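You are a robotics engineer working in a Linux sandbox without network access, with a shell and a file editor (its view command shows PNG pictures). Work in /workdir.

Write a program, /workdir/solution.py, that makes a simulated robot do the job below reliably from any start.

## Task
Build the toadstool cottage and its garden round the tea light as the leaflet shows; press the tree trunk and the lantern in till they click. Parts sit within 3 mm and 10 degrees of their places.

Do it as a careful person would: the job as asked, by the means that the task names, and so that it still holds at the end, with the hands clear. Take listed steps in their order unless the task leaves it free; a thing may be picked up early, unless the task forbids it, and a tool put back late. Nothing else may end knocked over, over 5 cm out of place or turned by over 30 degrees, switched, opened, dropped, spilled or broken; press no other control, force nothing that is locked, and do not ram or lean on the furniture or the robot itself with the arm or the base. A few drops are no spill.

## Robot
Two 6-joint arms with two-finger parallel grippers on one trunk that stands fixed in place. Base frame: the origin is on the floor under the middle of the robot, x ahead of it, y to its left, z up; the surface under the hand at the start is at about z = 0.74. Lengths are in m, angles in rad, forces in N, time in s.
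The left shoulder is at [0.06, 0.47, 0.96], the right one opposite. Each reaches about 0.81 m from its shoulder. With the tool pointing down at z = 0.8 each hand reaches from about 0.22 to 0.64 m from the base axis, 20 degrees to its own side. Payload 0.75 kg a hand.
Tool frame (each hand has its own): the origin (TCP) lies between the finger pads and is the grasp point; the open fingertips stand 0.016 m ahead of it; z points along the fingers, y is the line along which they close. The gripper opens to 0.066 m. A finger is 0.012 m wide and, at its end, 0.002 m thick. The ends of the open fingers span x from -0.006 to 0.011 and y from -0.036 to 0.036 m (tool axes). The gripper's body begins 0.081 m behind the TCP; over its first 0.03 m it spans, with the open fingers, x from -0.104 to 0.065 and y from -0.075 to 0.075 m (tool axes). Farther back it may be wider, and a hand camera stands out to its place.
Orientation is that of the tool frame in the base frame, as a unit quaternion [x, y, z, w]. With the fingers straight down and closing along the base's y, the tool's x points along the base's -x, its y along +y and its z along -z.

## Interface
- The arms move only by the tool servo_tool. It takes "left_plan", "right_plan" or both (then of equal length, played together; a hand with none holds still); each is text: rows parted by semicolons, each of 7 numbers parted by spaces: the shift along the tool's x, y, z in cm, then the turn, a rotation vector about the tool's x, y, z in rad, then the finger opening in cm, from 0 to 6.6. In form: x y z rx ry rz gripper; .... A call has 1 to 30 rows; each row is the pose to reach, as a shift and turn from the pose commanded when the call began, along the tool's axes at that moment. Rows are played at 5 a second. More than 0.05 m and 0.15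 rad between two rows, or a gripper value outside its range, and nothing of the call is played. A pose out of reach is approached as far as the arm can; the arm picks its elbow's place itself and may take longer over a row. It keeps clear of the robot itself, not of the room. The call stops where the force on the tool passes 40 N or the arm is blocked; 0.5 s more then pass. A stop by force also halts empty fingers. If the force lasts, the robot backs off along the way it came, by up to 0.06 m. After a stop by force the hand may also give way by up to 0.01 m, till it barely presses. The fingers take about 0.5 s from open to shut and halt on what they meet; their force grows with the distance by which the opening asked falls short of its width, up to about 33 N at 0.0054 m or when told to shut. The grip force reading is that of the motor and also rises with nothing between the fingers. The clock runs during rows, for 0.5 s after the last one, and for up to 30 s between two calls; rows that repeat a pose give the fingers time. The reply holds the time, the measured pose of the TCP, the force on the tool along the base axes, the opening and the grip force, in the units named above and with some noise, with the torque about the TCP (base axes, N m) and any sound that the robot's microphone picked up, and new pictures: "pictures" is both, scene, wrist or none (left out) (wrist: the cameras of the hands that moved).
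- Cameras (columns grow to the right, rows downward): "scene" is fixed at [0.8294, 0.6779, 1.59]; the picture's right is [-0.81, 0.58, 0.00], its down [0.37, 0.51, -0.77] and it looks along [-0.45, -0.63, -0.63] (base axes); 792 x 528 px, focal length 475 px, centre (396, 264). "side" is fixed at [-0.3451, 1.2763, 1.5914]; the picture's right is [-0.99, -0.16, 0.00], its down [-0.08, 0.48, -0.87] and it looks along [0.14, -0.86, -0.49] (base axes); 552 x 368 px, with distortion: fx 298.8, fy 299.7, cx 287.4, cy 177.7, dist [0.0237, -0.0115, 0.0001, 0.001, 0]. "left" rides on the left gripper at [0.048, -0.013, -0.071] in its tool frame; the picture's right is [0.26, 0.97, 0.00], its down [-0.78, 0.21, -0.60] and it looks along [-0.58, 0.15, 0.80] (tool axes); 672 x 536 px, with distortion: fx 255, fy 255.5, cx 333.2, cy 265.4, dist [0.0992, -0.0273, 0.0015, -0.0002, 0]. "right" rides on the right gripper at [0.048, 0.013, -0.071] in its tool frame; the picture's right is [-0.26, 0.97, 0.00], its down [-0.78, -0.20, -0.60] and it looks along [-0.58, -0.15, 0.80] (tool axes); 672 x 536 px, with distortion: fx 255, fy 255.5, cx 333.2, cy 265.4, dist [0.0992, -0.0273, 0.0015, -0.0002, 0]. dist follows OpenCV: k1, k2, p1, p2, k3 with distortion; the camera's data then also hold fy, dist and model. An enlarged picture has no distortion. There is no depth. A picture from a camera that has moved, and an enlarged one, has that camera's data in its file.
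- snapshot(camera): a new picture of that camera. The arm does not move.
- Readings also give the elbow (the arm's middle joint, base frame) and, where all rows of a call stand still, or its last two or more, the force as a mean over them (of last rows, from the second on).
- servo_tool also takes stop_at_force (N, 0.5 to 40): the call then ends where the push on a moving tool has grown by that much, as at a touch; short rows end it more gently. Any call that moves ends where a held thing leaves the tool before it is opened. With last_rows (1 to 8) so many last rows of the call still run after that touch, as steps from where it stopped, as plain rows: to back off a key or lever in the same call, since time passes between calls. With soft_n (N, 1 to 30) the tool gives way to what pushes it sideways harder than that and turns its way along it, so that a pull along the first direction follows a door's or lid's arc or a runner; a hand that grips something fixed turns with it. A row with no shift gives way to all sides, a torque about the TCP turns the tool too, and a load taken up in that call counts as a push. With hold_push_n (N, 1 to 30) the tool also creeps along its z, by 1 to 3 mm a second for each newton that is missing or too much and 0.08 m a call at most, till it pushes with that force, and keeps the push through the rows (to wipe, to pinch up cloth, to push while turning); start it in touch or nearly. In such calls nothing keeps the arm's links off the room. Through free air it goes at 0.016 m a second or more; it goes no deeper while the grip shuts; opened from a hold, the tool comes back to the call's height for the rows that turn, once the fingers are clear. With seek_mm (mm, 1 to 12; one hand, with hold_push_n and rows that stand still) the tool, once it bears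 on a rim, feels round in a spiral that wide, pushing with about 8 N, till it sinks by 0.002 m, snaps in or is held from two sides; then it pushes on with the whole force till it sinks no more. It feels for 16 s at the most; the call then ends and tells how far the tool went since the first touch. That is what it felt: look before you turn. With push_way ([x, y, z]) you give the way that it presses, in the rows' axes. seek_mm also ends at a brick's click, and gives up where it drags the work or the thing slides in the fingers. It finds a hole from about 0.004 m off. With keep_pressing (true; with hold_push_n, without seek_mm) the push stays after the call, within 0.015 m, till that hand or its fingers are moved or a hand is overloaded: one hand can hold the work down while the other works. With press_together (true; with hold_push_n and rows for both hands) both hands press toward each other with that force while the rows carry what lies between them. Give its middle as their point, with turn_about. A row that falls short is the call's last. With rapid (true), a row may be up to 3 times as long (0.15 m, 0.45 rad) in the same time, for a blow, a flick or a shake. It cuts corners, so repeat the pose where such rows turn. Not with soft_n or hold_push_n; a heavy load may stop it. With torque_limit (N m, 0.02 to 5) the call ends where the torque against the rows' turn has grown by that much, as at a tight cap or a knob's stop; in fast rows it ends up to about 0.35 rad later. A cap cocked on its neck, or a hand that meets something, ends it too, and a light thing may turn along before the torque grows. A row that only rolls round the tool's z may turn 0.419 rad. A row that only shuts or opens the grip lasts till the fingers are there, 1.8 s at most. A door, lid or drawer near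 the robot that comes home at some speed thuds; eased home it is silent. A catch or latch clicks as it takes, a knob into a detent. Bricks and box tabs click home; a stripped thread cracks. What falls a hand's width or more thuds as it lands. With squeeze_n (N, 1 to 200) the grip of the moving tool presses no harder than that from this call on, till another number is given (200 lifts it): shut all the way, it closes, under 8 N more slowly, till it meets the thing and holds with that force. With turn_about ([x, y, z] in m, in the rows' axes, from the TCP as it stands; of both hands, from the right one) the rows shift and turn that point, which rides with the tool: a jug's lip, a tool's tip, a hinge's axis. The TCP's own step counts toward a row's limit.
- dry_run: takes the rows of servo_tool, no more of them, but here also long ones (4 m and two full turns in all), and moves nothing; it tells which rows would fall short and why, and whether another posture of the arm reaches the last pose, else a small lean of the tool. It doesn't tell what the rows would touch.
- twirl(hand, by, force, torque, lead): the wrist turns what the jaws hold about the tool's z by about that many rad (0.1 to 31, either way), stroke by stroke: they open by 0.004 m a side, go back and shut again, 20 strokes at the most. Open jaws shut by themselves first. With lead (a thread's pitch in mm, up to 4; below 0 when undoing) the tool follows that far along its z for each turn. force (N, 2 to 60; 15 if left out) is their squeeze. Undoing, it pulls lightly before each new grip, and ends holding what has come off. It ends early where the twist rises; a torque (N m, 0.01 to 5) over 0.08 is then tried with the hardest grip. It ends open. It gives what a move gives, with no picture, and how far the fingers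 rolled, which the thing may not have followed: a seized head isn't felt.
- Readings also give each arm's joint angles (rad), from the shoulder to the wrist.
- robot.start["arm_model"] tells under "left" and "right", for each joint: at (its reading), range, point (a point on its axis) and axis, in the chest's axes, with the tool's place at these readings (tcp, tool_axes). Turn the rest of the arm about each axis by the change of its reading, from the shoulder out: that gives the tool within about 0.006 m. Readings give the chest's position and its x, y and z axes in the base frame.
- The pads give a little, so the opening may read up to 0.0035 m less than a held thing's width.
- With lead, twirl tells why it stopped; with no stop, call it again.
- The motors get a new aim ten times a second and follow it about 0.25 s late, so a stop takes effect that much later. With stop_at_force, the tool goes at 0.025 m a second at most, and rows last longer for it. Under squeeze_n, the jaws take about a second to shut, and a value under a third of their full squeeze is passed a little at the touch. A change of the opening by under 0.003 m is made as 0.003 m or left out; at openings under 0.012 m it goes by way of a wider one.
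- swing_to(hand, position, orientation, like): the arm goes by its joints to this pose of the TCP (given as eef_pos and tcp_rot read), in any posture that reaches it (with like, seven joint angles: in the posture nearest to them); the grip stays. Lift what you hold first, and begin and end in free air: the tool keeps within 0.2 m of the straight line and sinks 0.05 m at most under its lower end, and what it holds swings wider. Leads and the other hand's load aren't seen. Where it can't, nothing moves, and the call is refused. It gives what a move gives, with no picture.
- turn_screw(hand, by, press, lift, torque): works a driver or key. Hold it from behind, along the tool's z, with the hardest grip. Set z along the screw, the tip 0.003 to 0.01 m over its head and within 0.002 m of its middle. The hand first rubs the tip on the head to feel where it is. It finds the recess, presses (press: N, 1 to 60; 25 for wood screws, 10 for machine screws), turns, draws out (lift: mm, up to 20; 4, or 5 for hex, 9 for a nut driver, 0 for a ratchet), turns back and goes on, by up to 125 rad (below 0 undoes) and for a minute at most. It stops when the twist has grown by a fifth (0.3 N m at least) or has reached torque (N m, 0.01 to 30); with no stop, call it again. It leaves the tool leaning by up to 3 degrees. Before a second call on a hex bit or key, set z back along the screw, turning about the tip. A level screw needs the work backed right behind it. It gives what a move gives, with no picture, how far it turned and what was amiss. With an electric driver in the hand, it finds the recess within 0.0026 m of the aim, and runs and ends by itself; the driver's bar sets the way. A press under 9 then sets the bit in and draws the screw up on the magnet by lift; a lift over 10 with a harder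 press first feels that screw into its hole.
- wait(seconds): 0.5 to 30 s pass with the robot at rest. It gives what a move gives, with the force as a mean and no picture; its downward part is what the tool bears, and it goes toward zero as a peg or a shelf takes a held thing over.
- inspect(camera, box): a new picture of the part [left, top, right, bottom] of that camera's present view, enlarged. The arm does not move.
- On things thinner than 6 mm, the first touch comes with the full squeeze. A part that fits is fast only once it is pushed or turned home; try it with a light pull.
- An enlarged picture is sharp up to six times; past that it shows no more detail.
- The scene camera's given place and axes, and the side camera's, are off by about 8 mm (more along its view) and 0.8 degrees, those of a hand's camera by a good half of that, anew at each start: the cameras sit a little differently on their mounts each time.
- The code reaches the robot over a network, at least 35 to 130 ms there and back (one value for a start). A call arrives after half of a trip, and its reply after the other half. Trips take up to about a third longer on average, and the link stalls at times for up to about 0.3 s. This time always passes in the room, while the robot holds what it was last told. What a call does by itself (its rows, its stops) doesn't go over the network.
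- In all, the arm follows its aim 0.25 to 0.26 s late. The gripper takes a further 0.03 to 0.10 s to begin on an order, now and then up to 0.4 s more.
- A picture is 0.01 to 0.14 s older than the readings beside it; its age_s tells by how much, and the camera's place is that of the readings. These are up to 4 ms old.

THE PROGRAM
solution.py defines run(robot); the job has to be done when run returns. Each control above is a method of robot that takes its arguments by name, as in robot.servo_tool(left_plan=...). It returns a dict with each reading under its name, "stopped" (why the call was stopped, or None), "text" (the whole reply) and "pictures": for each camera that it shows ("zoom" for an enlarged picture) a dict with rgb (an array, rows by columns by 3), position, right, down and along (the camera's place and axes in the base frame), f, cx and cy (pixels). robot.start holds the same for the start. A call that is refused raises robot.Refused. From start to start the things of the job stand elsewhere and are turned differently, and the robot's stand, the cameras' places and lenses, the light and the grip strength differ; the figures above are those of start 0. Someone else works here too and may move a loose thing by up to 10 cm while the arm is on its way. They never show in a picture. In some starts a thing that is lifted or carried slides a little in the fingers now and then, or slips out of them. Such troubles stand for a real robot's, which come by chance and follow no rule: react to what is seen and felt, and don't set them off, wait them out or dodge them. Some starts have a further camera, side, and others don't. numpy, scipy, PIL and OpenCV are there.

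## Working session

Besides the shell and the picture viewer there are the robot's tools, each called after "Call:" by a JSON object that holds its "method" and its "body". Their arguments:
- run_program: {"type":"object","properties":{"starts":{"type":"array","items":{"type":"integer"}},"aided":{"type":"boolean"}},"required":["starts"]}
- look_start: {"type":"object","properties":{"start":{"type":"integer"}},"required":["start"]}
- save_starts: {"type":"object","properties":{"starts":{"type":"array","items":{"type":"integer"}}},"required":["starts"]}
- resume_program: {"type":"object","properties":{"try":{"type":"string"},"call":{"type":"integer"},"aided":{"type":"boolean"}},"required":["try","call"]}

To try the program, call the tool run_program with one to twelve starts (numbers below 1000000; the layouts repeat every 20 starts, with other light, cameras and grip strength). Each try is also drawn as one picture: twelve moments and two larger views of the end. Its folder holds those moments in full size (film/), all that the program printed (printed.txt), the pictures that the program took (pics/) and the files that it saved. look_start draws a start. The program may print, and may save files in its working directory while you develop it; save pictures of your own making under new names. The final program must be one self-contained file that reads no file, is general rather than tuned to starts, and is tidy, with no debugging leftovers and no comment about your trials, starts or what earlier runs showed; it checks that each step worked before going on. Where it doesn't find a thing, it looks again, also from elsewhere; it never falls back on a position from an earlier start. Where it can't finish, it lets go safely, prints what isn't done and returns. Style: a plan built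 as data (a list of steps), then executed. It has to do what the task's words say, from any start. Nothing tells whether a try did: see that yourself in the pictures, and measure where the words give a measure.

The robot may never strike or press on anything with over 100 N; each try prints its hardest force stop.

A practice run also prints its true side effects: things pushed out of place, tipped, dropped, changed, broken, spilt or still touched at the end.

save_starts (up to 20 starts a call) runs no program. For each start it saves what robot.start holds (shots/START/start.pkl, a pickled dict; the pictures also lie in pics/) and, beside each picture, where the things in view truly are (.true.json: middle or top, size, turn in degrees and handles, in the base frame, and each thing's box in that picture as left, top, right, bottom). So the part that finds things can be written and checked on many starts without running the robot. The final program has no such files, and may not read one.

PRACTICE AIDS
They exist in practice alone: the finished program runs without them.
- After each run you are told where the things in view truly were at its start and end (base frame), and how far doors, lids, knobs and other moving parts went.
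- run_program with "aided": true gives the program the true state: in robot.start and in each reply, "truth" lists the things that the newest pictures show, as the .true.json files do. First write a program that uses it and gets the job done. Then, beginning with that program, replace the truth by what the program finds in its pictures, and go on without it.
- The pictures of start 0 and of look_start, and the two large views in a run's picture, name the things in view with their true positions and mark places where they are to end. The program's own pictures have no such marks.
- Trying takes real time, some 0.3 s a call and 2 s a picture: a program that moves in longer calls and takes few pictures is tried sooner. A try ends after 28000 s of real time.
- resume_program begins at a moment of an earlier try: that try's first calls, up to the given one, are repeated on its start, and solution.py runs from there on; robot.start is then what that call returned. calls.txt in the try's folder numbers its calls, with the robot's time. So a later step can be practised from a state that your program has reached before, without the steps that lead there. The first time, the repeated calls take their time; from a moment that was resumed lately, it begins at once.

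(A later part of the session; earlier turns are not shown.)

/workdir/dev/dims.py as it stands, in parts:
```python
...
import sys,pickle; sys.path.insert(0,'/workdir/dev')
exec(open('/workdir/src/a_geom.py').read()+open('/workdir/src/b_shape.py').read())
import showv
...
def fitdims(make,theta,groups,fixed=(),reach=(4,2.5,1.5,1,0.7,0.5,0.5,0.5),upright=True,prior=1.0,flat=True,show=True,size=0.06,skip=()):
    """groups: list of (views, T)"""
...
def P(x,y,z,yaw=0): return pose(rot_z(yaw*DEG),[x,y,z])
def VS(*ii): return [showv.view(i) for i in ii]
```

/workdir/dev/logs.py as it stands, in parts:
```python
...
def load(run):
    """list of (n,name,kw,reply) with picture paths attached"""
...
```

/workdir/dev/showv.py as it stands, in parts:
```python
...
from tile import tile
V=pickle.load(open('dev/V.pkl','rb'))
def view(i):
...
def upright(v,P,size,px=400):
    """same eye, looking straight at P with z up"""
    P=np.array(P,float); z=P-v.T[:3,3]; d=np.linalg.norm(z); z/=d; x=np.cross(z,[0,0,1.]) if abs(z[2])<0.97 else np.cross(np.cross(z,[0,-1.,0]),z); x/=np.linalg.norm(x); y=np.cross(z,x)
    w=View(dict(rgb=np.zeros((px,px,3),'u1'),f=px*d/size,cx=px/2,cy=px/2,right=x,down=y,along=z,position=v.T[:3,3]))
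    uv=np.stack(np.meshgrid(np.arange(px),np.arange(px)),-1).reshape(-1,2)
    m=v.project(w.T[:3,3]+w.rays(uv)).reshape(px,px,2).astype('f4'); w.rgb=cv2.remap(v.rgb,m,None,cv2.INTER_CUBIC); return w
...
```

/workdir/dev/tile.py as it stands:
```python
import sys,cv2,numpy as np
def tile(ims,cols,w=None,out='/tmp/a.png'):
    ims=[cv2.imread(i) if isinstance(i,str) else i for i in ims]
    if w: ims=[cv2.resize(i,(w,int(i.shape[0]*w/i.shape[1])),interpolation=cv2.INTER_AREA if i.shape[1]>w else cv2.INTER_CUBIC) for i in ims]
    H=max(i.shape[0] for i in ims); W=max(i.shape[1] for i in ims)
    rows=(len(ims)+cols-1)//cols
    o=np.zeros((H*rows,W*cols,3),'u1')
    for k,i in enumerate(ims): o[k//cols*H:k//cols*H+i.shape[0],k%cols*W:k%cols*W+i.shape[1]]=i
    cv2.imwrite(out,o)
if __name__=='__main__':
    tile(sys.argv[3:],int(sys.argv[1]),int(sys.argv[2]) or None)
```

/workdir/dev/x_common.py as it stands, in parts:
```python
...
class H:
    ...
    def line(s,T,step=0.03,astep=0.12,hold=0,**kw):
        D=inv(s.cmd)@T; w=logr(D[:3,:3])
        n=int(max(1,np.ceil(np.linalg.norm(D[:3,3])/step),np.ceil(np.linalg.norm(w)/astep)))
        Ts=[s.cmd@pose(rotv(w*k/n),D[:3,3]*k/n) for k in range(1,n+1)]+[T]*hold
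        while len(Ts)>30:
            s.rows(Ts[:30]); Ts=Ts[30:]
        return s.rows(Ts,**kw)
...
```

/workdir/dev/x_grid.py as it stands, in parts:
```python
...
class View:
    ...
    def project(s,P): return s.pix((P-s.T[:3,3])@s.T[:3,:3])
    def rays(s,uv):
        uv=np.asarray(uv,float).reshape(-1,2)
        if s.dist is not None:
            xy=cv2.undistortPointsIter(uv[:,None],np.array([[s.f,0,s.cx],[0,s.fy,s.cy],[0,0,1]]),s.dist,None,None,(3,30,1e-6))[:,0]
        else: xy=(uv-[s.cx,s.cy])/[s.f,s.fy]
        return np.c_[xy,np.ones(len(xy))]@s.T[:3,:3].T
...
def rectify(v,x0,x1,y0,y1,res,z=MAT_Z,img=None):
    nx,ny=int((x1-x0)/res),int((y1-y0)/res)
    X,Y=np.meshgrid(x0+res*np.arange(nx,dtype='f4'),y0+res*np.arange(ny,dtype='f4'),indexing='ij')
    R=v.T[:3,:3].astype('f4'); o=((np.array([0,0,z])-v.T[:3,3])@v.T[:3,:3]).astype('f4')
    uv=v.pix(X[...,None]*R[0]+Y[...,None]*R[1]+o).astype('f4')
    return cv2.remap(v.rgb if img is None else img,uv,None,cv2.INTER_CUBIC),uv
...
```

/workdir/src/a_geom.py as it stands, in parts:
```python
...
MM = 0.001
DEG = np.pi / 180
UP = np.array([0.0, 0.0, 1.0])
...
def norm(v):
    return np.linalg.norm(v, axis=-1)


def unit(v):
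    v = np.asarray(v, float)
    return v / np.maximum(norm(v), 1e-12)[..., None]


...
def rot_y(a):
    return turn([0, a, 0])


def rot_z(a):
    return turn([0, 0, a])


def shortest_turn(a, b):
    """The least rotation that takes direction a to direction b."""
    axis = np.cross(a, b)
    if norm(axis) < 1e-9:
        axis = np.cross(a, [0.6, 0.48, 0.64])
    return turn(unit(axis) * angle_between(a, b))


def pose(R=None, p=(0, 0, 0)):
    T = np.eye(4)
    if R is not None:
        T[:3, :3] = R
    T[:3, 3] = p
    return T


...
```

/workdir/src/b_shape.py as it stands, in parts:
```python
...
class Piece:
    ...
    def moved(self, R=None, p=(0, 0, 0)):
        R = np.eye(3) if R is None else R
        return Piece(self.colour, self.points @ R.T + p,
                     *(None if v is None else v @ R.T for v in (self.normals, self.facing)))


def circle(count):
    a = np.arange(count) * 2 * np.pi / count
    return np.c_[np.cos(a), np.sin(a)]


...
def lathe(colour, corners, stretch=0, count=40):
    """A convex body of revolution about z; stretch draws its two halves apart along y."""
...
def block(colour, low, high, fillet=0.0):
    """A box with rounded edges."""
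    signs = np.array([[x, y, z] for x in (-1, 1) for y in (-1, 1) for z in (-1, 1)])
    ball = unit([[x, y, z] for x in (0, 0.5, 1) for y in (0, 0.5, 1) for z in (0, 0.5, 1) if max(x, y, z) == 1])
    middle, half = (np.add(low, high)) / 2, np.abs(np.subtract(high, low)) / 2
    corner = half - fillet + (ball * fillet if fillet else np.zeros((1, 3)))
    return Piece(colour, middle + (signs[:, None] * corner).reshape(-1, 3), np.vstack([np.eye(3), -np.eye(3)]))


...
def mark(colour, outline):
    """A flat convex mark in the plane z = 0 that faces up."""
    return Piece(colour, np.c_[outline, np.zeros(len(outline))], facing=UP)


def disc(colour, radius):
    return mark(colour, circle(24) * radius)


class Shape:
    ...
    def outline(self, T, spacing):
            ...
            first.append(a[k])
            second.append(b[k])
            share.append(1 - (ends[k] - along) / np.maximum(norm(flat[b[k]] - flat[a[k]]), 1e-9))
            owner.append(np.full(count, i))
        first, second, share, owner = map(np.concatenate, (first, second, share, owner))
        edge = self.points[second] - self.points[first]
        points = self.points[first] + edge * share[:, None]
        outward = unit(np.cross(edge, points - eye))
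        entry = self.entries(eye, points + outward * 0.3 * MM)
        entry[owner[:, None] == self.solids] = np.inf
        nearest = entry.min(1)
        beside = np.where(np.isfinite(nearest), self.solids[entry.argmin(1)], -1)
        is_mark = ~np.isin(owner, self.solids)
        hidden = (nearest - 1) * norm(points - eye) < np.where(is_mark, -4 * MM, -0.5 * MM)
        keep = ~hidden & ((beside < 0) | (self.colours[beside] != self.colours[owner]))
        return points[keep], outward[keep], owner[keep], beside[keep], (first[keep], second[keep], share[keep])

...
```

View /tmp/a.png

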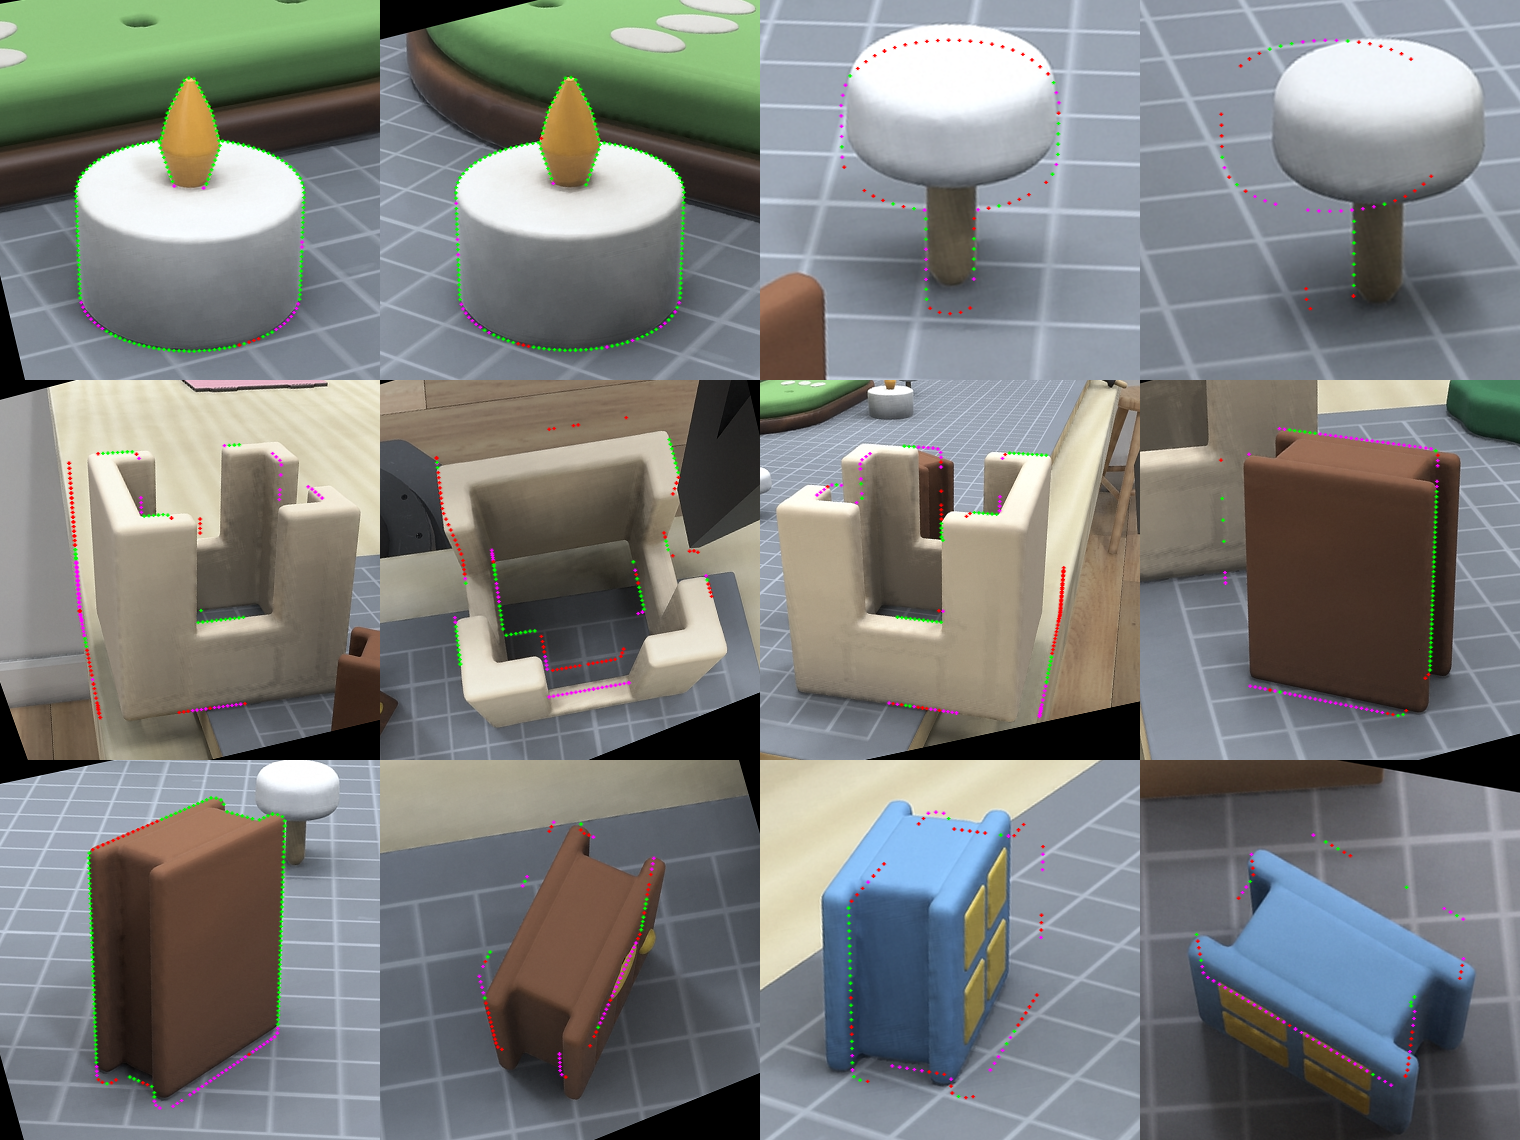

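```bash
cd /workdir; python3 - <<'EOF'
import pickle
V=pickle.load(open('dev/V.pkl','rb'))
for v in V: v[3][0,3]-=0.005
pickle.dump(V,open('dev/V.pkl','wb'))
s=open('src/b_shape.py').read()
s=s.replace("""    return Piece(colour, middle + (signs[:, None] * corner).reshape(-1, 3), np.vstack([np.eye(3), -np.eye(3)]))""","""    sides = [v for v in np.ndindex(3, 3, 3) if 0 < np.abs(np.subtract(v, 1)).sum() <= (2 if fillet else 1)]
    return Piece(colour, middle + (signs[:, None] * corner).reshape(-1, 3), unit(np.subtract(sides, 1)))""").replace("outward * 0.3 * MM","outward * 0.4 * MM")
open('src/b_shape.py','w').write(s)
EOF
cat > /tmp/t.py <<'EOF'
exec(open('/workdir/dev/dims.py').read())
ims=[]; RC=(2.5,1.5,1.5,1,1,0.7,0.5,0.5,0.5)
def spot(r,z0,h,f0,f1,pr,pt,pz): return [lathe('white',[(r,z0,f0),(r,h,f1)]),lathe('peg',[(pt,0,0),(pr,pz,0),(pr,z0,0)])]
ims+=fitdims(spot,dict(r=8.5,z0=12,h=20,f0=1.5,f1=2.5,pr=2,pt=1.2,pz=1),[(VS(20,21,22,23),P(0.422,0.208,0.749))],size=0.03,reach=RC)[:1]
def wall(a,t,h,f,dw,dz,ww,wz):
    b=a-t
    return [block('wall',(b,-a,0),(a,a,h),f),block('wall',(-a,-a,0),(-b,a,dz),f)]+[p for s in(1,-1) for p in (block('wall',(-a,s*dw,0),(-b,s*a,h),f),block('wall',(-a,s*b,0),(-ww,s*a,h),f),block('wall',(ww,s*b,0),(a,s*a,h),f),block('wall',(-a,s*b,0),(a,s*a,wz),f))]
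ims+=fitdims(wall,dict(a=28,t=7,h=50,f=1.5,dw=10,dz=5,ww=9,wz=22),[(VS(9,10,11),P(0.322,0.289,0.749,92+90))],size=0.1,reach=RC)
def panel(w,h,t,ft,bw,f): return [block('x',(-t,-w,0),(-t+ft,w,h),f),block('x',(t-ft,-w,0),(t,w,h),f),block('x',(-t+0.5,-bw,0),(t-0.5,bw,h),f)]
ims+=fitdims(panel,dict(w=14,h=35.5,t=7,ft=3,bw=10,f=1),[(VS(12,13,14),P(0.347,0.223,0.749,145+90))],size=0.055,reach=RC)[2:]
ims+=fitdims(panel,dict(w=13,h=20,t=7,ft=3,bw=9,f=1),[(VS(18,19),P(0.615,0.068,0.749,107+90)),(VS(52,53,54,55),P(0.557,-0.28,0.749,-125+90))],size=0.04,reach=RC)[2:3]
def fence(d,w,t,z0,h,f,rl,rt,z1,z2,rh): return [block('w',(-t,y-w,z0),(t,y+w,h),f) for y in(-d,0,d)]+[block('w',(-rt,-rl,z-rh),(rt,rl,z+rh),1.4) for z in(z1,z2)]
ims+=fitdims(fence,dict(d=14,w=4.5,t=3.5,z0=10,h=36,f=2,rl=20,rt=2,z1=17,z2=27,rh=2.2),[(VS(40,41,42,43),P(0.595,-0.165,0.753))],size=0.055,reach=RC)[2:3]
def trunk(r0,r1,z0,z1,pr,h,pt): return [lathe('b',[(r0,z0,1),(r1,z1,1)]),lathe('peg',[(pr,z1,0),(pr,h-1,0),(pt,h,0)])]
ims+=fitdims(trunk,dict(r0=7.3,r1=6.5,z0=11,z1=31,pr=2,h=73,pt=1.2),[(VS(44,45,46,47),P(0.595,-0.3,0.752))],size=0.085,reach=RC)[2:3]
def roof(r0,r1,r2,r3,r4,r5,r6,h,cr,ch,hr,hz,ht,hd): 
    return [lathe('r',[(r0,0,0),(r1,2.5,0),(r2,7,0),(r3,13,0),(r4,19,0),(r5,24,0),(r6,28,0),(7,h,0)],count=64),lathe('b',[(cr,h-1,0),(cr,ch,1.5)])]+[disc('hole',hd).moved(rot_y(ht*DEG),(hr,0,hz)).moved(rot_z(k*np.pi/2)) for k in range(4)]
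ims+=fitdims(roof,dict(r0=44,r1=46,r2=45,r3=42,r4=37,r5=30,r6=21,h=31,cr=7,ch=50,hr=27,hz=25,ht=30,hd=2.6),[(VS(32,33,34,35),P(0.463,-0.211,0.749,-133))],size=0.11,reach=(3,2.5,2.5,2,2)+RC,fixed=('ht',),prior=3)[:2]
def lantern(pl,fr,fz,sr,lz0,lr0,lr1,lz1,cr,h,tr): return [lathe('peg',[(1.2,0,0),(2,1,0),(2,pl,0)]),lathe('k',[(fr,pl,1),(fr-0.5,fz,2.5)]),lathe('k',[(sr,fz-1,0),(sr,lz0,0)]),lathe('y',[(lr0,lz0,1.5),(lr1,lz1,0)]),lathe('k',[(cr,lz1,0.7),(tr,h,2)])]
T=pose(shortest_turn(UP,[1,0,0.05]),[0.29,-0.19,0.754])
vs=VS(48,49,50,51)
def tri(uvs):
    A=np.zeros((3,3));b=np.zeros(3)
    for v,uv in zip(vs,uvs):
        w=showv.upright(v,np.array([0.315,-0.2,0.752]),0.08,px=380); d=unit(w.rays(uv)[0]); M=np.eye(3)-np.outer(d,d); A+=M; b+=M@v.T[:3,3]
    return np.linalg.solve(A,b)
tip=tri([(311,90),(26,180),(82,342),(328,318)]); top=tri([(298,285),(256,80),(72,100),(55,215)]); print(tip,top,norm(top-tip))
T=pose(shortest_turn(UP,unit(top-tip)),tip)
ims+=fitdims(lantern,dict(pl=10,fr=5.5,fz=15,sr=3,lz0=37,lr0=5.8,lr1=6.5,lz1=49,cr=8,h=56,tr=2),[(vs,T)],size=0.08,reach=(3,2.5,2.5,2)+RC,upright=False,flat=False,prior=2)[1::2]
tile(ims,4)
EOF
python3 /tmp/t.py
```

```text
dims {'r': 8.31, 'z0': 11.75, 'h': 20.1, 'f0': 1.76, 'f1': 2.98, 'pr': 1.96, 'pt': 1.09, 'pz': 1.32} mad 0.037 view shifts 0.07
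   pose [422.02 207.98 749.  ] [ 0.   -0.    0.76]
dims {'a': 28.14, 't': 7.13, 'h': 50.08, 'f': 1.54, 'dw': 11.09, 'dz': 6.39, 'ww': 10.02, 'wz': 21.94} mad 0.057 view shifts 0.09
   pose [321.91 288.97 749.  ] [  -0.      0.   -178.41]
dims {'w': 13.94, 'h': 35.52, 't': 7.02, 'ft': 2.93, 'bw': 10.37, 'f': 1.06} mad 0.017 view shifts 0.02
   pose [347.   222.93 749.  ] [  -0.    -0.  -124.7]
dims {'w': 13.04, 'h': 20.6, 't': 7.01, 'ft': 2.92, 'bw': 9.4, 'f': 1.19} mad 0.036 view shifts 0.04
   pose [615.07  68.03 749.  ] [   0.     -0.   -163.17]
   pose [ 557.04 -280.03  749.  ] [  0.     0.   -35.46]
dims {'d': 14.0, 'w': 4.36, 't': 3.57, 'z0': 9.24, 'h': 36.22, 'f': 2.74, 'rl': 19.95, 'rt': 1.99, 'z1': 17.33, 'z2': 27.38, 'rh': 2.24} mad 0.040 view shifts 0.04
   pose [ 594.97 -165.03  753.  ] [-0.   -0.    0.03]
dims {'r0': 7.74, 'r1': 6.74, 'z0': 11.06, 'z1': 30.84, 'pr': 2.0, 'h': 72.76, 'pt': 1.06} mad 0.070 view shifts 0.05
   pose [ 595.05 -300.04  752.  ] [-0.    0.    4.25]
dims {'r0': 45.39, 'r1': 46.11, 'r2': 45.45, 'r3': 42.96, 'r4': 38.1, 'r5': 31.5, 'r6': 23.4, 'h': 31.0, 'cr': 7.49, 'ch': 50.04, 'hr': 26.54, 'hz': 25.64, 'ht': 30.0, 'hd': 2.41} mad 0.084 view shifts 0.05
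   pose [ 463.03 -211.02  749.  ] [   0.     -0.   -132.94]
[ 0.28 -0.18  0.74] [ 0.34 -0.18  0.76] 0.056737494371451334
dims {'pl': 11.15, 'fr': 6.07, 'fz': 16.29, 'sr': 3.21, 'lz0': 38.11, 'lr0': 6.36, 'lr1': 6.97, 'lz1': 51.41, 'cr': 8.61, 'h': 57.24, 'tr': 2.62} mad 0.035 view shifts 0.07
   pose [ 282.52 -176.97  741.79] [-15.7   68.75 -19.87]
```

View /tmp/a.png

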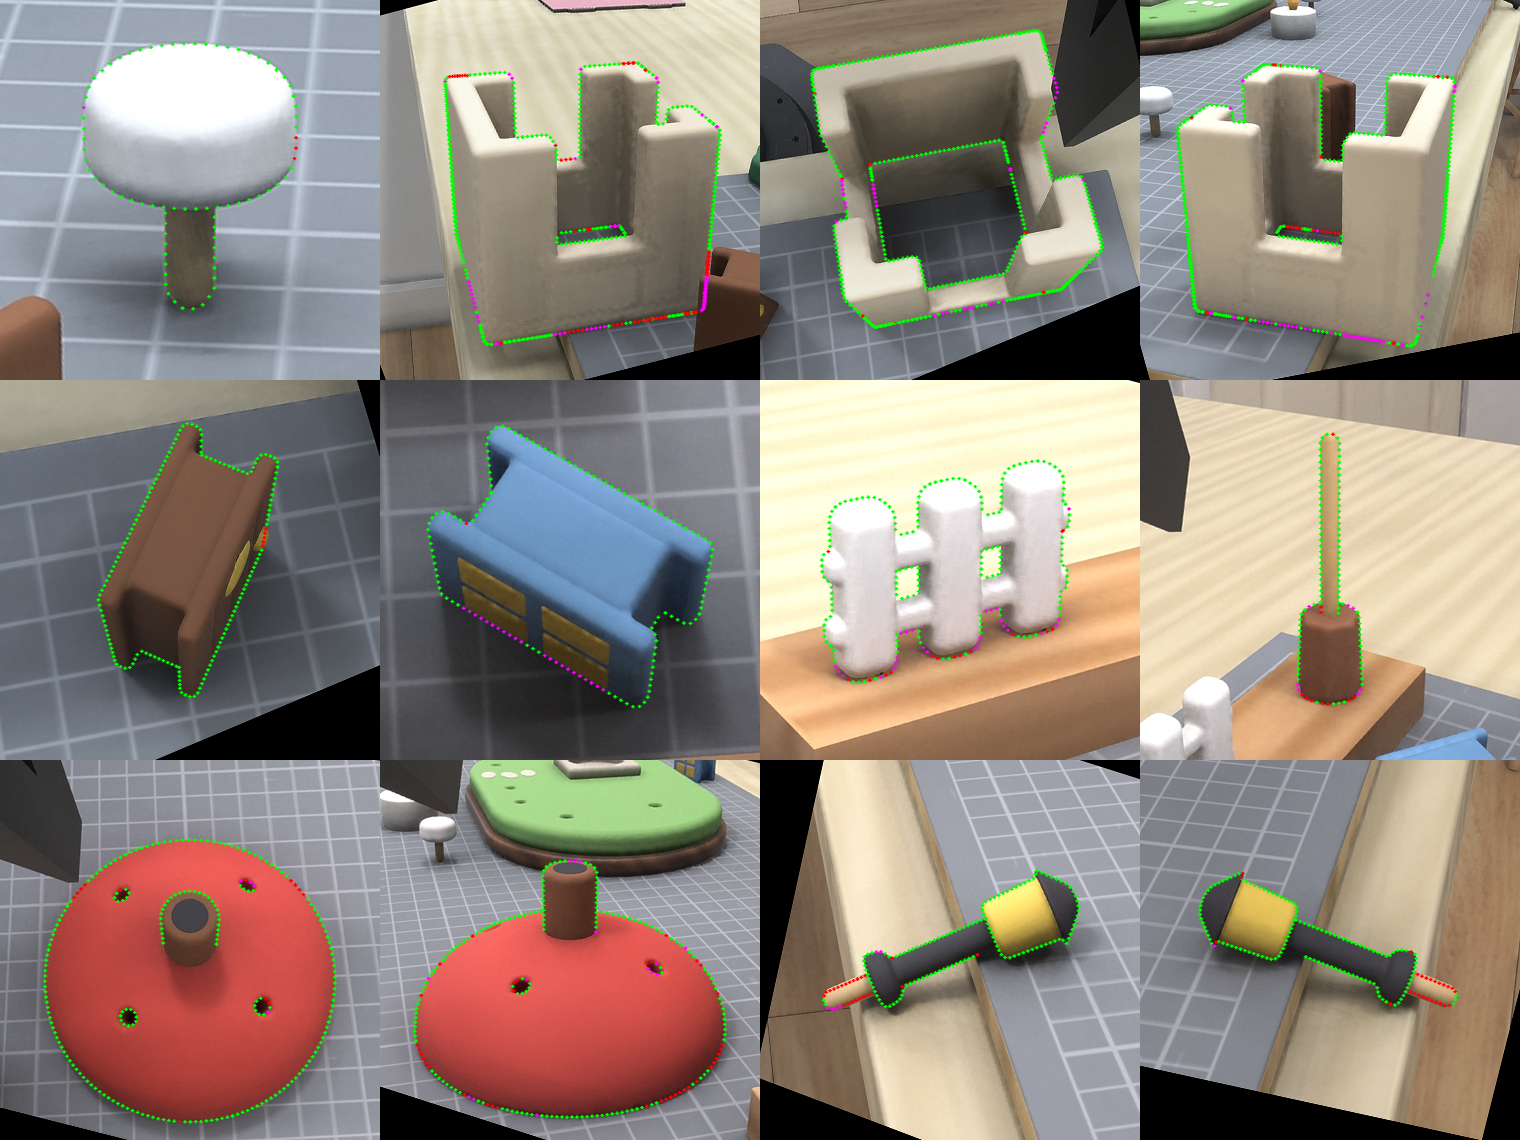

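```bash
cd /workdir; cp /tmp/ba.pkl dev/ba.pkl; cat >> dev/dims.py <<'EOF'
def survey_views(P,maxd=0.3,cam='zoom',margin=60):
    R,I,tab=pickle.load(open('/workdir/dev/ba.pkl','rb')); out=[]
    for r in R[0]:
        v=r['v']; v.T[:2,3]-=[0.005,0.01]
        if r['cam']!=cam: continue
        uv=v.project(np.array(P))
        if (uv>margin).all() and uv[0]<v.w-margin and uv[1]<v.h-margin and norm(v.T[:3,3]-P)<maxd:
            v.rgb=cv2.imread(r['p']['path'])[:,:,::-1].copy(); out.append(v)
    return out
EOF
cat > /tmp/t.py <<'EOF'
exec(open('/workdir/dev/dims.py').read())
import x_grid
vs=survey_views([0.5,0,0.77],0.35); print(len(vs))
best=sorted(vs+VS(2,56,57,58,59),key=lambda v:unit(np.array([0.5,0,0.77])-v.T[:3,3])[2])
from x_grid import rectify
ims=[]
for z in (0.763,0.767,0.771):
    st=[rectify(v,0.42,0.58,-0.115,0.115,0.00035,z=z)[0].astype('f4') for v in best[:9]]
    st=np.array(st); st[st.sum(-1)==0]=np.nan; m=np.nan_to_num(np.nanmean(st,0)).astype('u1')[::-1,::-1,::-1].copy()
    for y in np.arange(-0.1,0.11,0.02): u=int((0.115-y)/0.00035); cv2.line(m,(u,0),(u,8),(0,0,255)); cv2.putText(m,'%d'%round(y*1e3),(u-10,20),0,0.35,(0,0,255))
    for x in np.arange(0.44,0.58,0.02): u=int((0.58-x)/0.00035); cv2.line(m,(0,u),(8,u),(0,0,255)); cv2.putText(m,'%d'%round(x*1e3),(10,u+4),0,0.35,(0,0,255))
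    ims.append(m)
tile(ims,3)
EOF
python3 /tmp/t.py 2>&1 | grep -v Warn
```

```text
  st=np.array(st); st[st.sum(-1)==0]=np.nan; m=np.nan_to_num(np.nanmean(st,0)).astype('u1')[::-1,::-1,::-1].copy()
13
```

View /tmp/a.png

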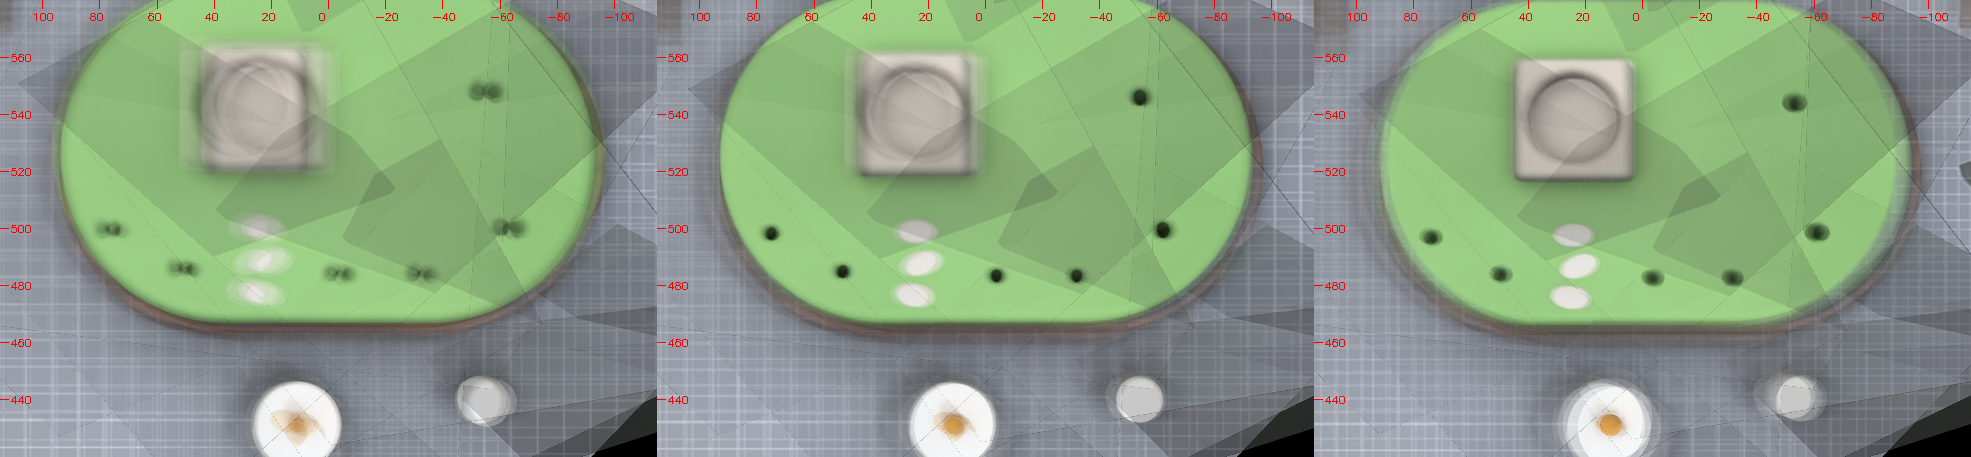

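```bash
cd /workdir; cat > /tmp/t.py <<'EOF'
exec(open('/workdir/dev/dims.py').read())
vs=survey_views([0.5,0,0.77],0.3)+VS(0,1,2,3,56,57,58,59)
RC=(2.5,2.5,2,1.5,1.5,1,1,0.7,0.5,0.5,0.5)
def base(R,S,h0,f0,r,h,f1,px,py,pa,ph,pf,hz,hd,hd2,**k):
    out=[lathe('b',[(R,0,2),(R,h0,f0)],S,64),lathe('g',[(r,h0-1,0),(r,h,f1)],S,64),block('s',(px-pa,py-pa,h-3),(px+pa,py+pa,ph),pf)]
    out+=[disc('hole',hd if i<4 else hd2).moved(None,(k[f'x{i}'],k[f'y{i}'],hz)) for i in range(6)]
    out+=[mark('st',circle(24)*[k['sa'],k['sb']]).moved(rot_z(k[f'sr{i}']*0.1),(k[f'sx{i}'],k[f'sy{i}'],k['sz'])) for i in range(3)]
    return out
th=dict(R=63,S=33,h0=8,f0=3,r=60,h=19.5,f1=4,px=14,py=24,pa=20.4,ph=24,pf=1.2,hz=18.8,hd=2.6,hd2=3,sa=4.2,sb=6.8,sz=20)
for i,(x,y) in enumerate([(498,75),(485,50),(483.5,-4),(483.5,-32),(499.5,-62),(546,-54)]): th[f'x{i}']=x-525; th[f'y{i}']=y
for i,(x,y,r) in enumerate([(498.5,24.3,0),(487.5,22.2,3),(476.3,25.2,-2)]): th[f'sx{i}']=x-525; th[f'sy{i}']=y; th[f'sr{i}']=r
ims=fitdims(base,th,[(vs,P(0.525,0,0.749))],size=0.16,reach=RC,prior=3)
ims=[ims[0],ims[3],ims[-6],ims[-1]]
def tier(r0,z0,r1,z1,r2,h,lr,lw,lz,hd,hz,rr,rz): 
    out=[lathe('g',[(r0,0,1),(r0,z0,1)],count=27),lathe('g',[(rr,rz,0),(r1,z1,0),(r2,h,1.5)],count=27)]
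    out+=[lathe('g',[(lw,0,1),(lw,lz,1.5)],count=16).moved(None,(lr-lw,0,0)).moved(rot_z(k*2*np.pi/9)) for k in range(9)]
    return out+([disc('hole',hd).moved(None,(0,0,hz))] if h<22 else [])
ims+=fitdims(tier,dict(r0=21.5,z0=8,r1=12,z1=14,r2=5,h=16,lr=23,lw=6,lz=8,hd=2.6,hz=15.5,rr=19,rz=8),[(VS(25,27),P(0.419,0.327,0.749,-116))],size=0.055,reach=RC,fixed=('rz','z1'))[:2]
ims+=fitdims(tier,dict(r0=16.5,z0=7,r1=10,z1=12,r2=5,h=15,lr=18,lw=4.5,lz=7,hd=2.6,hz=14.5,rr=14.5,rz=7),[(VS(37,38,39)+survey_views([0.654,-0.129,0.748],0.3),P(0.654,-0.129,0.740,79))],size=0.045,reach=RC,fixed=('rz','z1'))[:1]
ims+=fitdims(tier,dict(r0=11.7,z0=7,r1=6.5,z1=17,r2=2.5,h=25,lr=13,lw=3,lz=7,hd=2.6,hz=14.5,rr=10.5,rz=7),[(VS(28,29,30,31),P(0.5,0.255,0.749,-90))],size=0.04,reach=RC,fixed=('rz','z1','hd','hz'))[::3][:1]
def rack(a,b,h): return [block('w',(-a,-b,0),(a,b,h))]
for c,th in (((0.595,0.215),dict(a=15,b=95,h=13)),((0.595,-0.225),dict(a=15,b=95,h=13)),((0.515,-0.29),dict(a=18,b=20,h=13))):
    vs=survey_views([*c,0.755],0.33,'left',20)+survey_views([*c,0.755],0.33,'right',20); print(len(vs))
    ims+=fitdims(rack,th,[(vs,P(*c,0.749))],size=0.22,reach=(8,8,6,6,5,4,3)+RC,prior=10)[:1]
def mat(a,b,h): return [block('w',(-a,-b,0),(a,b,h))]
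fitdims(mat,dict(a=160,b=340,h=9),[(survey_views([0.5,0.2,0.755],0.33,'left',20)+survey_views([0.5,-0.2,0.755],0.33,'right',20),P(0.475,0,0.74))],reach=RC,show=False)
tile(ims,4)
EOF
python3 /tmp/t.py
```

```text
dims {'R': 60.83, 'S': 35.04, 'h0': 8.63, 'f0': 1.55, 'r': 57.96, 'h': 20.18, 'f1': 3.85, 'px': 12.0, 'py': 24.01, 'pa': 20.33, 'ph': 26.2, 'pf': 2.12, 'hz': 19.2, 'hd': 2.32, 'hd2': 2.82, 'sa': 4.09, 'sb': 6.76, 'sz': 20.39, 'x0': -27.41, 'y0': 74.44, 'x1': -40.61, 'y1': 49.66, 'x2': -42.02, 'y2': -3.98, 'x3': -42.03, 'y3': -31.98, 'x4': -26.06, 'y4': -61.99, 'x5': 19.97, 'y5': -53.98, 'sx0': -27.02, 'sy0': 24.03, 'sr0': -0.03, 'sx1': -38.02, 'sy1': 22.04, 'sr1': 3.14, 'sx2': -49.02, 'sy2': 25.06, 'sr2': -1.6} mad 0.068 view shifts 0.13
   pose [525.01  -0.02 749.  ] [ 0.   -0.    0.04]
dims {'r0': 22.01, 'z0': 7.69, 'r1': 13.69, 'z1': 14.0, 'r2': 5.0, 'h': 16.0, 'lr': 23.44, 'lw': 7.61, 'lz': 8.06, 'hd': 2.56, 'hz': 15.71, 'rr': 19.03, 'rz': 8.0} mad 0.208 view shifts 0.10
   pose [419.05 326.87 749.  ] [   0.      0.   -116.27]
dims {'r0': 16.99, 'z0': 7.98, 'r1': 11.21, 'z1': 12.0, 'r2': 5.0, 'h': 15.0, 'lr': 18.37, 'lw': 5.19, 'lz': 8.27, 'hd': 2.77, 'hz': 14.47, 'rr': 14.5, 'rz': 7.0} mad 0.185 view shifts 0.04
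   pose [ 654.75 -129.27  740.  ] [-0.   -0.   78.77]
dims {'r0': 12.25, 'z0': 6.21, 'r1': 6.52, 'z1': 17.0, 'r2': 2.8, 'h': 24.99, 'lr': 13.49, 'lw': 3.68, 'lz': 6.79, 'hd': 2.6, 'hz': 14.5, 'rr': 11.39, 'rz': 7.0} mad 0.134 view shifts 0.12
   pose [499.91 255.02 749.  ] [  0.    -0.   -90.24]
13
dims {'a': 15.98, 'b': 94.01, 'h': 14.05} mad 0.092 view shifts 0.12
   pose [595.17 218.   749.  ] [ 0.   -0.    0.01]
11
dims {'a': 15.9, 'b': 92.41, 'h': 14.36} mad 0.240 view shifts 0.09
   pose [ 594.97 -227.42  749.  ] [-0. -0.  0.]
9
dims {'a': 17.17, 'b': 17.92, 'h': 14.07} mad 0.367 view shifts 0.03
   pose [ 510.52 -289.97  749.  ] [ 0.   -0.   -0.03]<string>:18: RuntimeWarning: divide by zero encountered in divide
<string>:37: RuntimeWarning: invalid value encountered in multiply
Traceback (most recent call last):
  File "/tmp/t.py", line 26, in <module>
    fitdims(mat,dict(a=160,b=340,h=9),[(survey_views([0.5,0.2,0.755],0.33,'left',20)+survey_views([0.5,-0.2,0.755],0.33,'right',20),P(0.475,0,0.74))],reach=RC,show=False)
    ~~~~~~~^^^^^^^^^^^^^^^^^^^^^^^^^^^^^^^^^^^^^^^^^^^^^^^^^^^^^^^^^^^^^^^^^^^^^^^^^^^^^^^^^^^^^^^^^^^^^^^^^^^^^^^^^^^^^^^^^^^^^^^^^^^^^^^^^^^^^^^^^^^^^^^^^^^^^^^^^^^^^^^
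  File "<string>", line 31, in fitdims
  File "<string>", line 211, in outline
ValueError: cannot convert float NaN to integer
```

View /tmp/a.png

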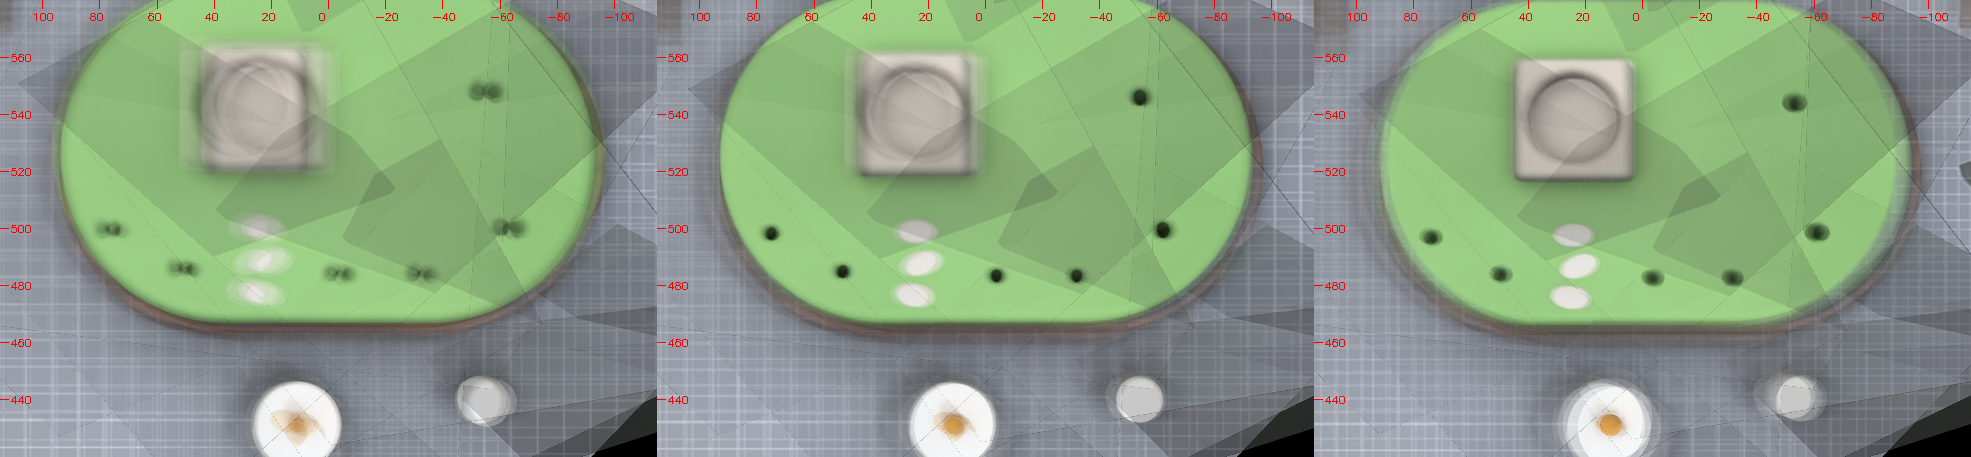

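```bash
cd /workdir; cat > /tmp/t.py <<'EOF'
exec(open('/workdir/dev/dims.py').read())
RC=(2.5,2.5,2,1.5,1.5,1,1,0.7,0.5,0.5,0.5); ims=[]
def tier(r0,z0,r1,z1,r2,h,lr,lw,lz,hd,hz,rr,rz): 
    out=[lathe('g',[(r0,0,1),(r0,z0,1)],count=27),lathe('g',[(rr,rz,0),(r1,z1,0),(r2,h,1.5)],count=27)]
    out+=[lathe('g',[(lw,0,1),(lw,lz,1.5)],count=16).moved(None,(lr-lw,0,0)).moved(rot_z(k*2*np.pi/9)) for k in range(9)]
    return out+([disc('hole',hd).moved(None,(0,0,hz))] if h<22 else [])
for ph in (10,20,30):
  ims+=fitdims(tier,dict(r0=21.5,z0=8,r1=12,z1=14,r2=5,h=16,lr=23,lw=6,lz=8,hd=2.6,hz=15.5,rr=19,rz=8),[(VS(25,27),P(0.419,0.327,0.749,-116+ph))],size=0.055,reach=RC,fixed=('rz','z1'))[:2]
  ims+=fitdims(tier,dict(r0=16.5,z0=7,r1=10,z1=12,r2=5,h=15,lr=18,lw=4.5,lz=7,hd=2.6,hz=14.5,rr=14.5,rz=7),[(VS(37,38,39)+survey_views([0.654,-0.129,0.748],0.3),P(0.654,-0.129,0.740,79+ph))],size=0.045,reach=RC,fixed=('rz','z1'))[:1]
  ims+=fitdims(tier,dict(r0=11.7,z0=7,r1=6.5,z1=17,r2=2.5,h=25,lr=13,lw=3,lz=7,hd=2.6,hz=14.5,rr=10.5,rz=7),[(VS(28,29,30,31),P(0.5,0.255,0.749,-90+ph))],size=0.04,reach=RC,fixed=('rz','z1','hd','hz'))[3:]
tile(ims[:4],4)
EOF
python3 /tmp/t.py
```

```text
dims {'r0': 21.96, 'z0': 7.99, 'r1': 13.64, 'z1': 14.0, 'r2': 5.0, 'h': 16.0, 'lr': 23.39, 'lw': 7.59, 'lz': 8.29, 'hd': 2.55, 'hz': 15.72, 'rr': 19.01, 'rz': 8.0} mad 0.213 view shifts 0.08
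   pose [419.1  326.87 749.  ] [   0.      0.   -116.16]
dims {'r0': 16.98, 'z0': 8.02, 'r1': 11.24, 'z1': 12.0, 'r2': 5.0, 'h': 15.0, 'lr': 18.35, 'lw': 5.27, 'lz': 8.3, 'hd': 2.77, 'hz': 14.49, 'rr': 14.5, 'rz': 7.0} mad 0.185 view shifts 0.05
   pose [ 654.73 -129.26  740.  ] [-0.   -0.   78.91]
dims {'r0': 12.25, 'z0': 6.22, 'r1': 6.52, 'z1': 17.0, 'r2': 2.79, 'h': 24.99, 'lr': 13.5, 'lw': 3.68, 'lz': 6.79, 'hd': 2.6, 'hz': 14.5, 'rr': 11.39, 'rz': 7.0} mad 0.134 view shifts 0.12
   pose [499.92 255.02 749.  ] [  0.    -0.   -90.27]
dims {'r0': 22.36, 'z0': 8.35, 'r1': 13.72, 'z1': 14.0, 'r2': 5.0, 'h': 16.0, 'lr': 22.58, 'lw': 6.06, 'lz': 7.73, 'hd': 2.6, 'hz': 15.55, 'rr': 19.08, 'rz': 8.0} mad 0.531 view shifts 0.03
   pose [418.86 326.94 749.  ] [  0.     0.   -96.73]
dims {'r0': 18.01, 'z0': 7.53, 'r1': 11.0, 'z1': 12.0, 'r2': 5.0, 'h': 15.0, 'lr': 17.99, 'lw': 4.5, 'lz': 7.02, 'hd': 2.77, 'hz': 14.41, 'rr': 14.5, 'rz': 7.0} mad 0.409 view shifts 0.03
   pose [ 654.82 -129.31  740.  ] [-0.   -0.   99.02]
dims {'r0': 13.03, 'z0': 7.06, 'r1': 6.54, 'z1': 17.0, 'r2': 2.79, 'h': 24.85, 'lr': 12.87, 'lw': 3.17, 'lz': 6.89, 'hd': 2.6, 'hz': 14.5, 'rr': 11.29, 'rz': 7.0} mad 0.290 view shifts 0.02
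   pose [500.01 255.03 749.  ] [  0.    -0.   -69.48]
dims {'r0': 21.95, 'z0': 8.15, 'r1': 13.65, 'z1': 14.0, 'r2': 5.0, 'h': 16.0, 'lr': 23.39, 'lw': 7.64, 'lz': 8.33, 'hd': 2.55, 'hz': 15.71, 'rr': 19.01, 'rz': 8.0} mad 0.204 view shifts 0.08
   pose [419.1  326.86 749.  ] [  0.     0.   -76.45]
dims {'r0': 16.94, 'z0': 8.02, 'r1': 11.19, 'z1': 12.0, 'r2': 5.0, 'h': 15.0, 'lr': 18.36, 'lw': 5.25, 'lz': 8.27, 'hd': 2.76, 'hz': 14.46, 'rr': 14.5, 'rz': 7.0} mad 0.184 view shifts 0.05
   pose [ 654.75 -129.27  740.  ] [ -0.    -0.   118.75]
dims {'r0': 12.25, 'z0': 6.21, 'r1': 6.52, 'z1': 17.0, 'r2': 2.79, 'h': 24.99, 'lr': 13.49, 'lw': 3.67, 'lz': 6.8, 'hd': 2.6, 'hz': 14.5, 'rr': 11.4, 'rz': 7.0} mad 0.145 view shifts 0.12
   pose [499.92 255.02 749.  ] [  0.    -0.   -50.23]
```

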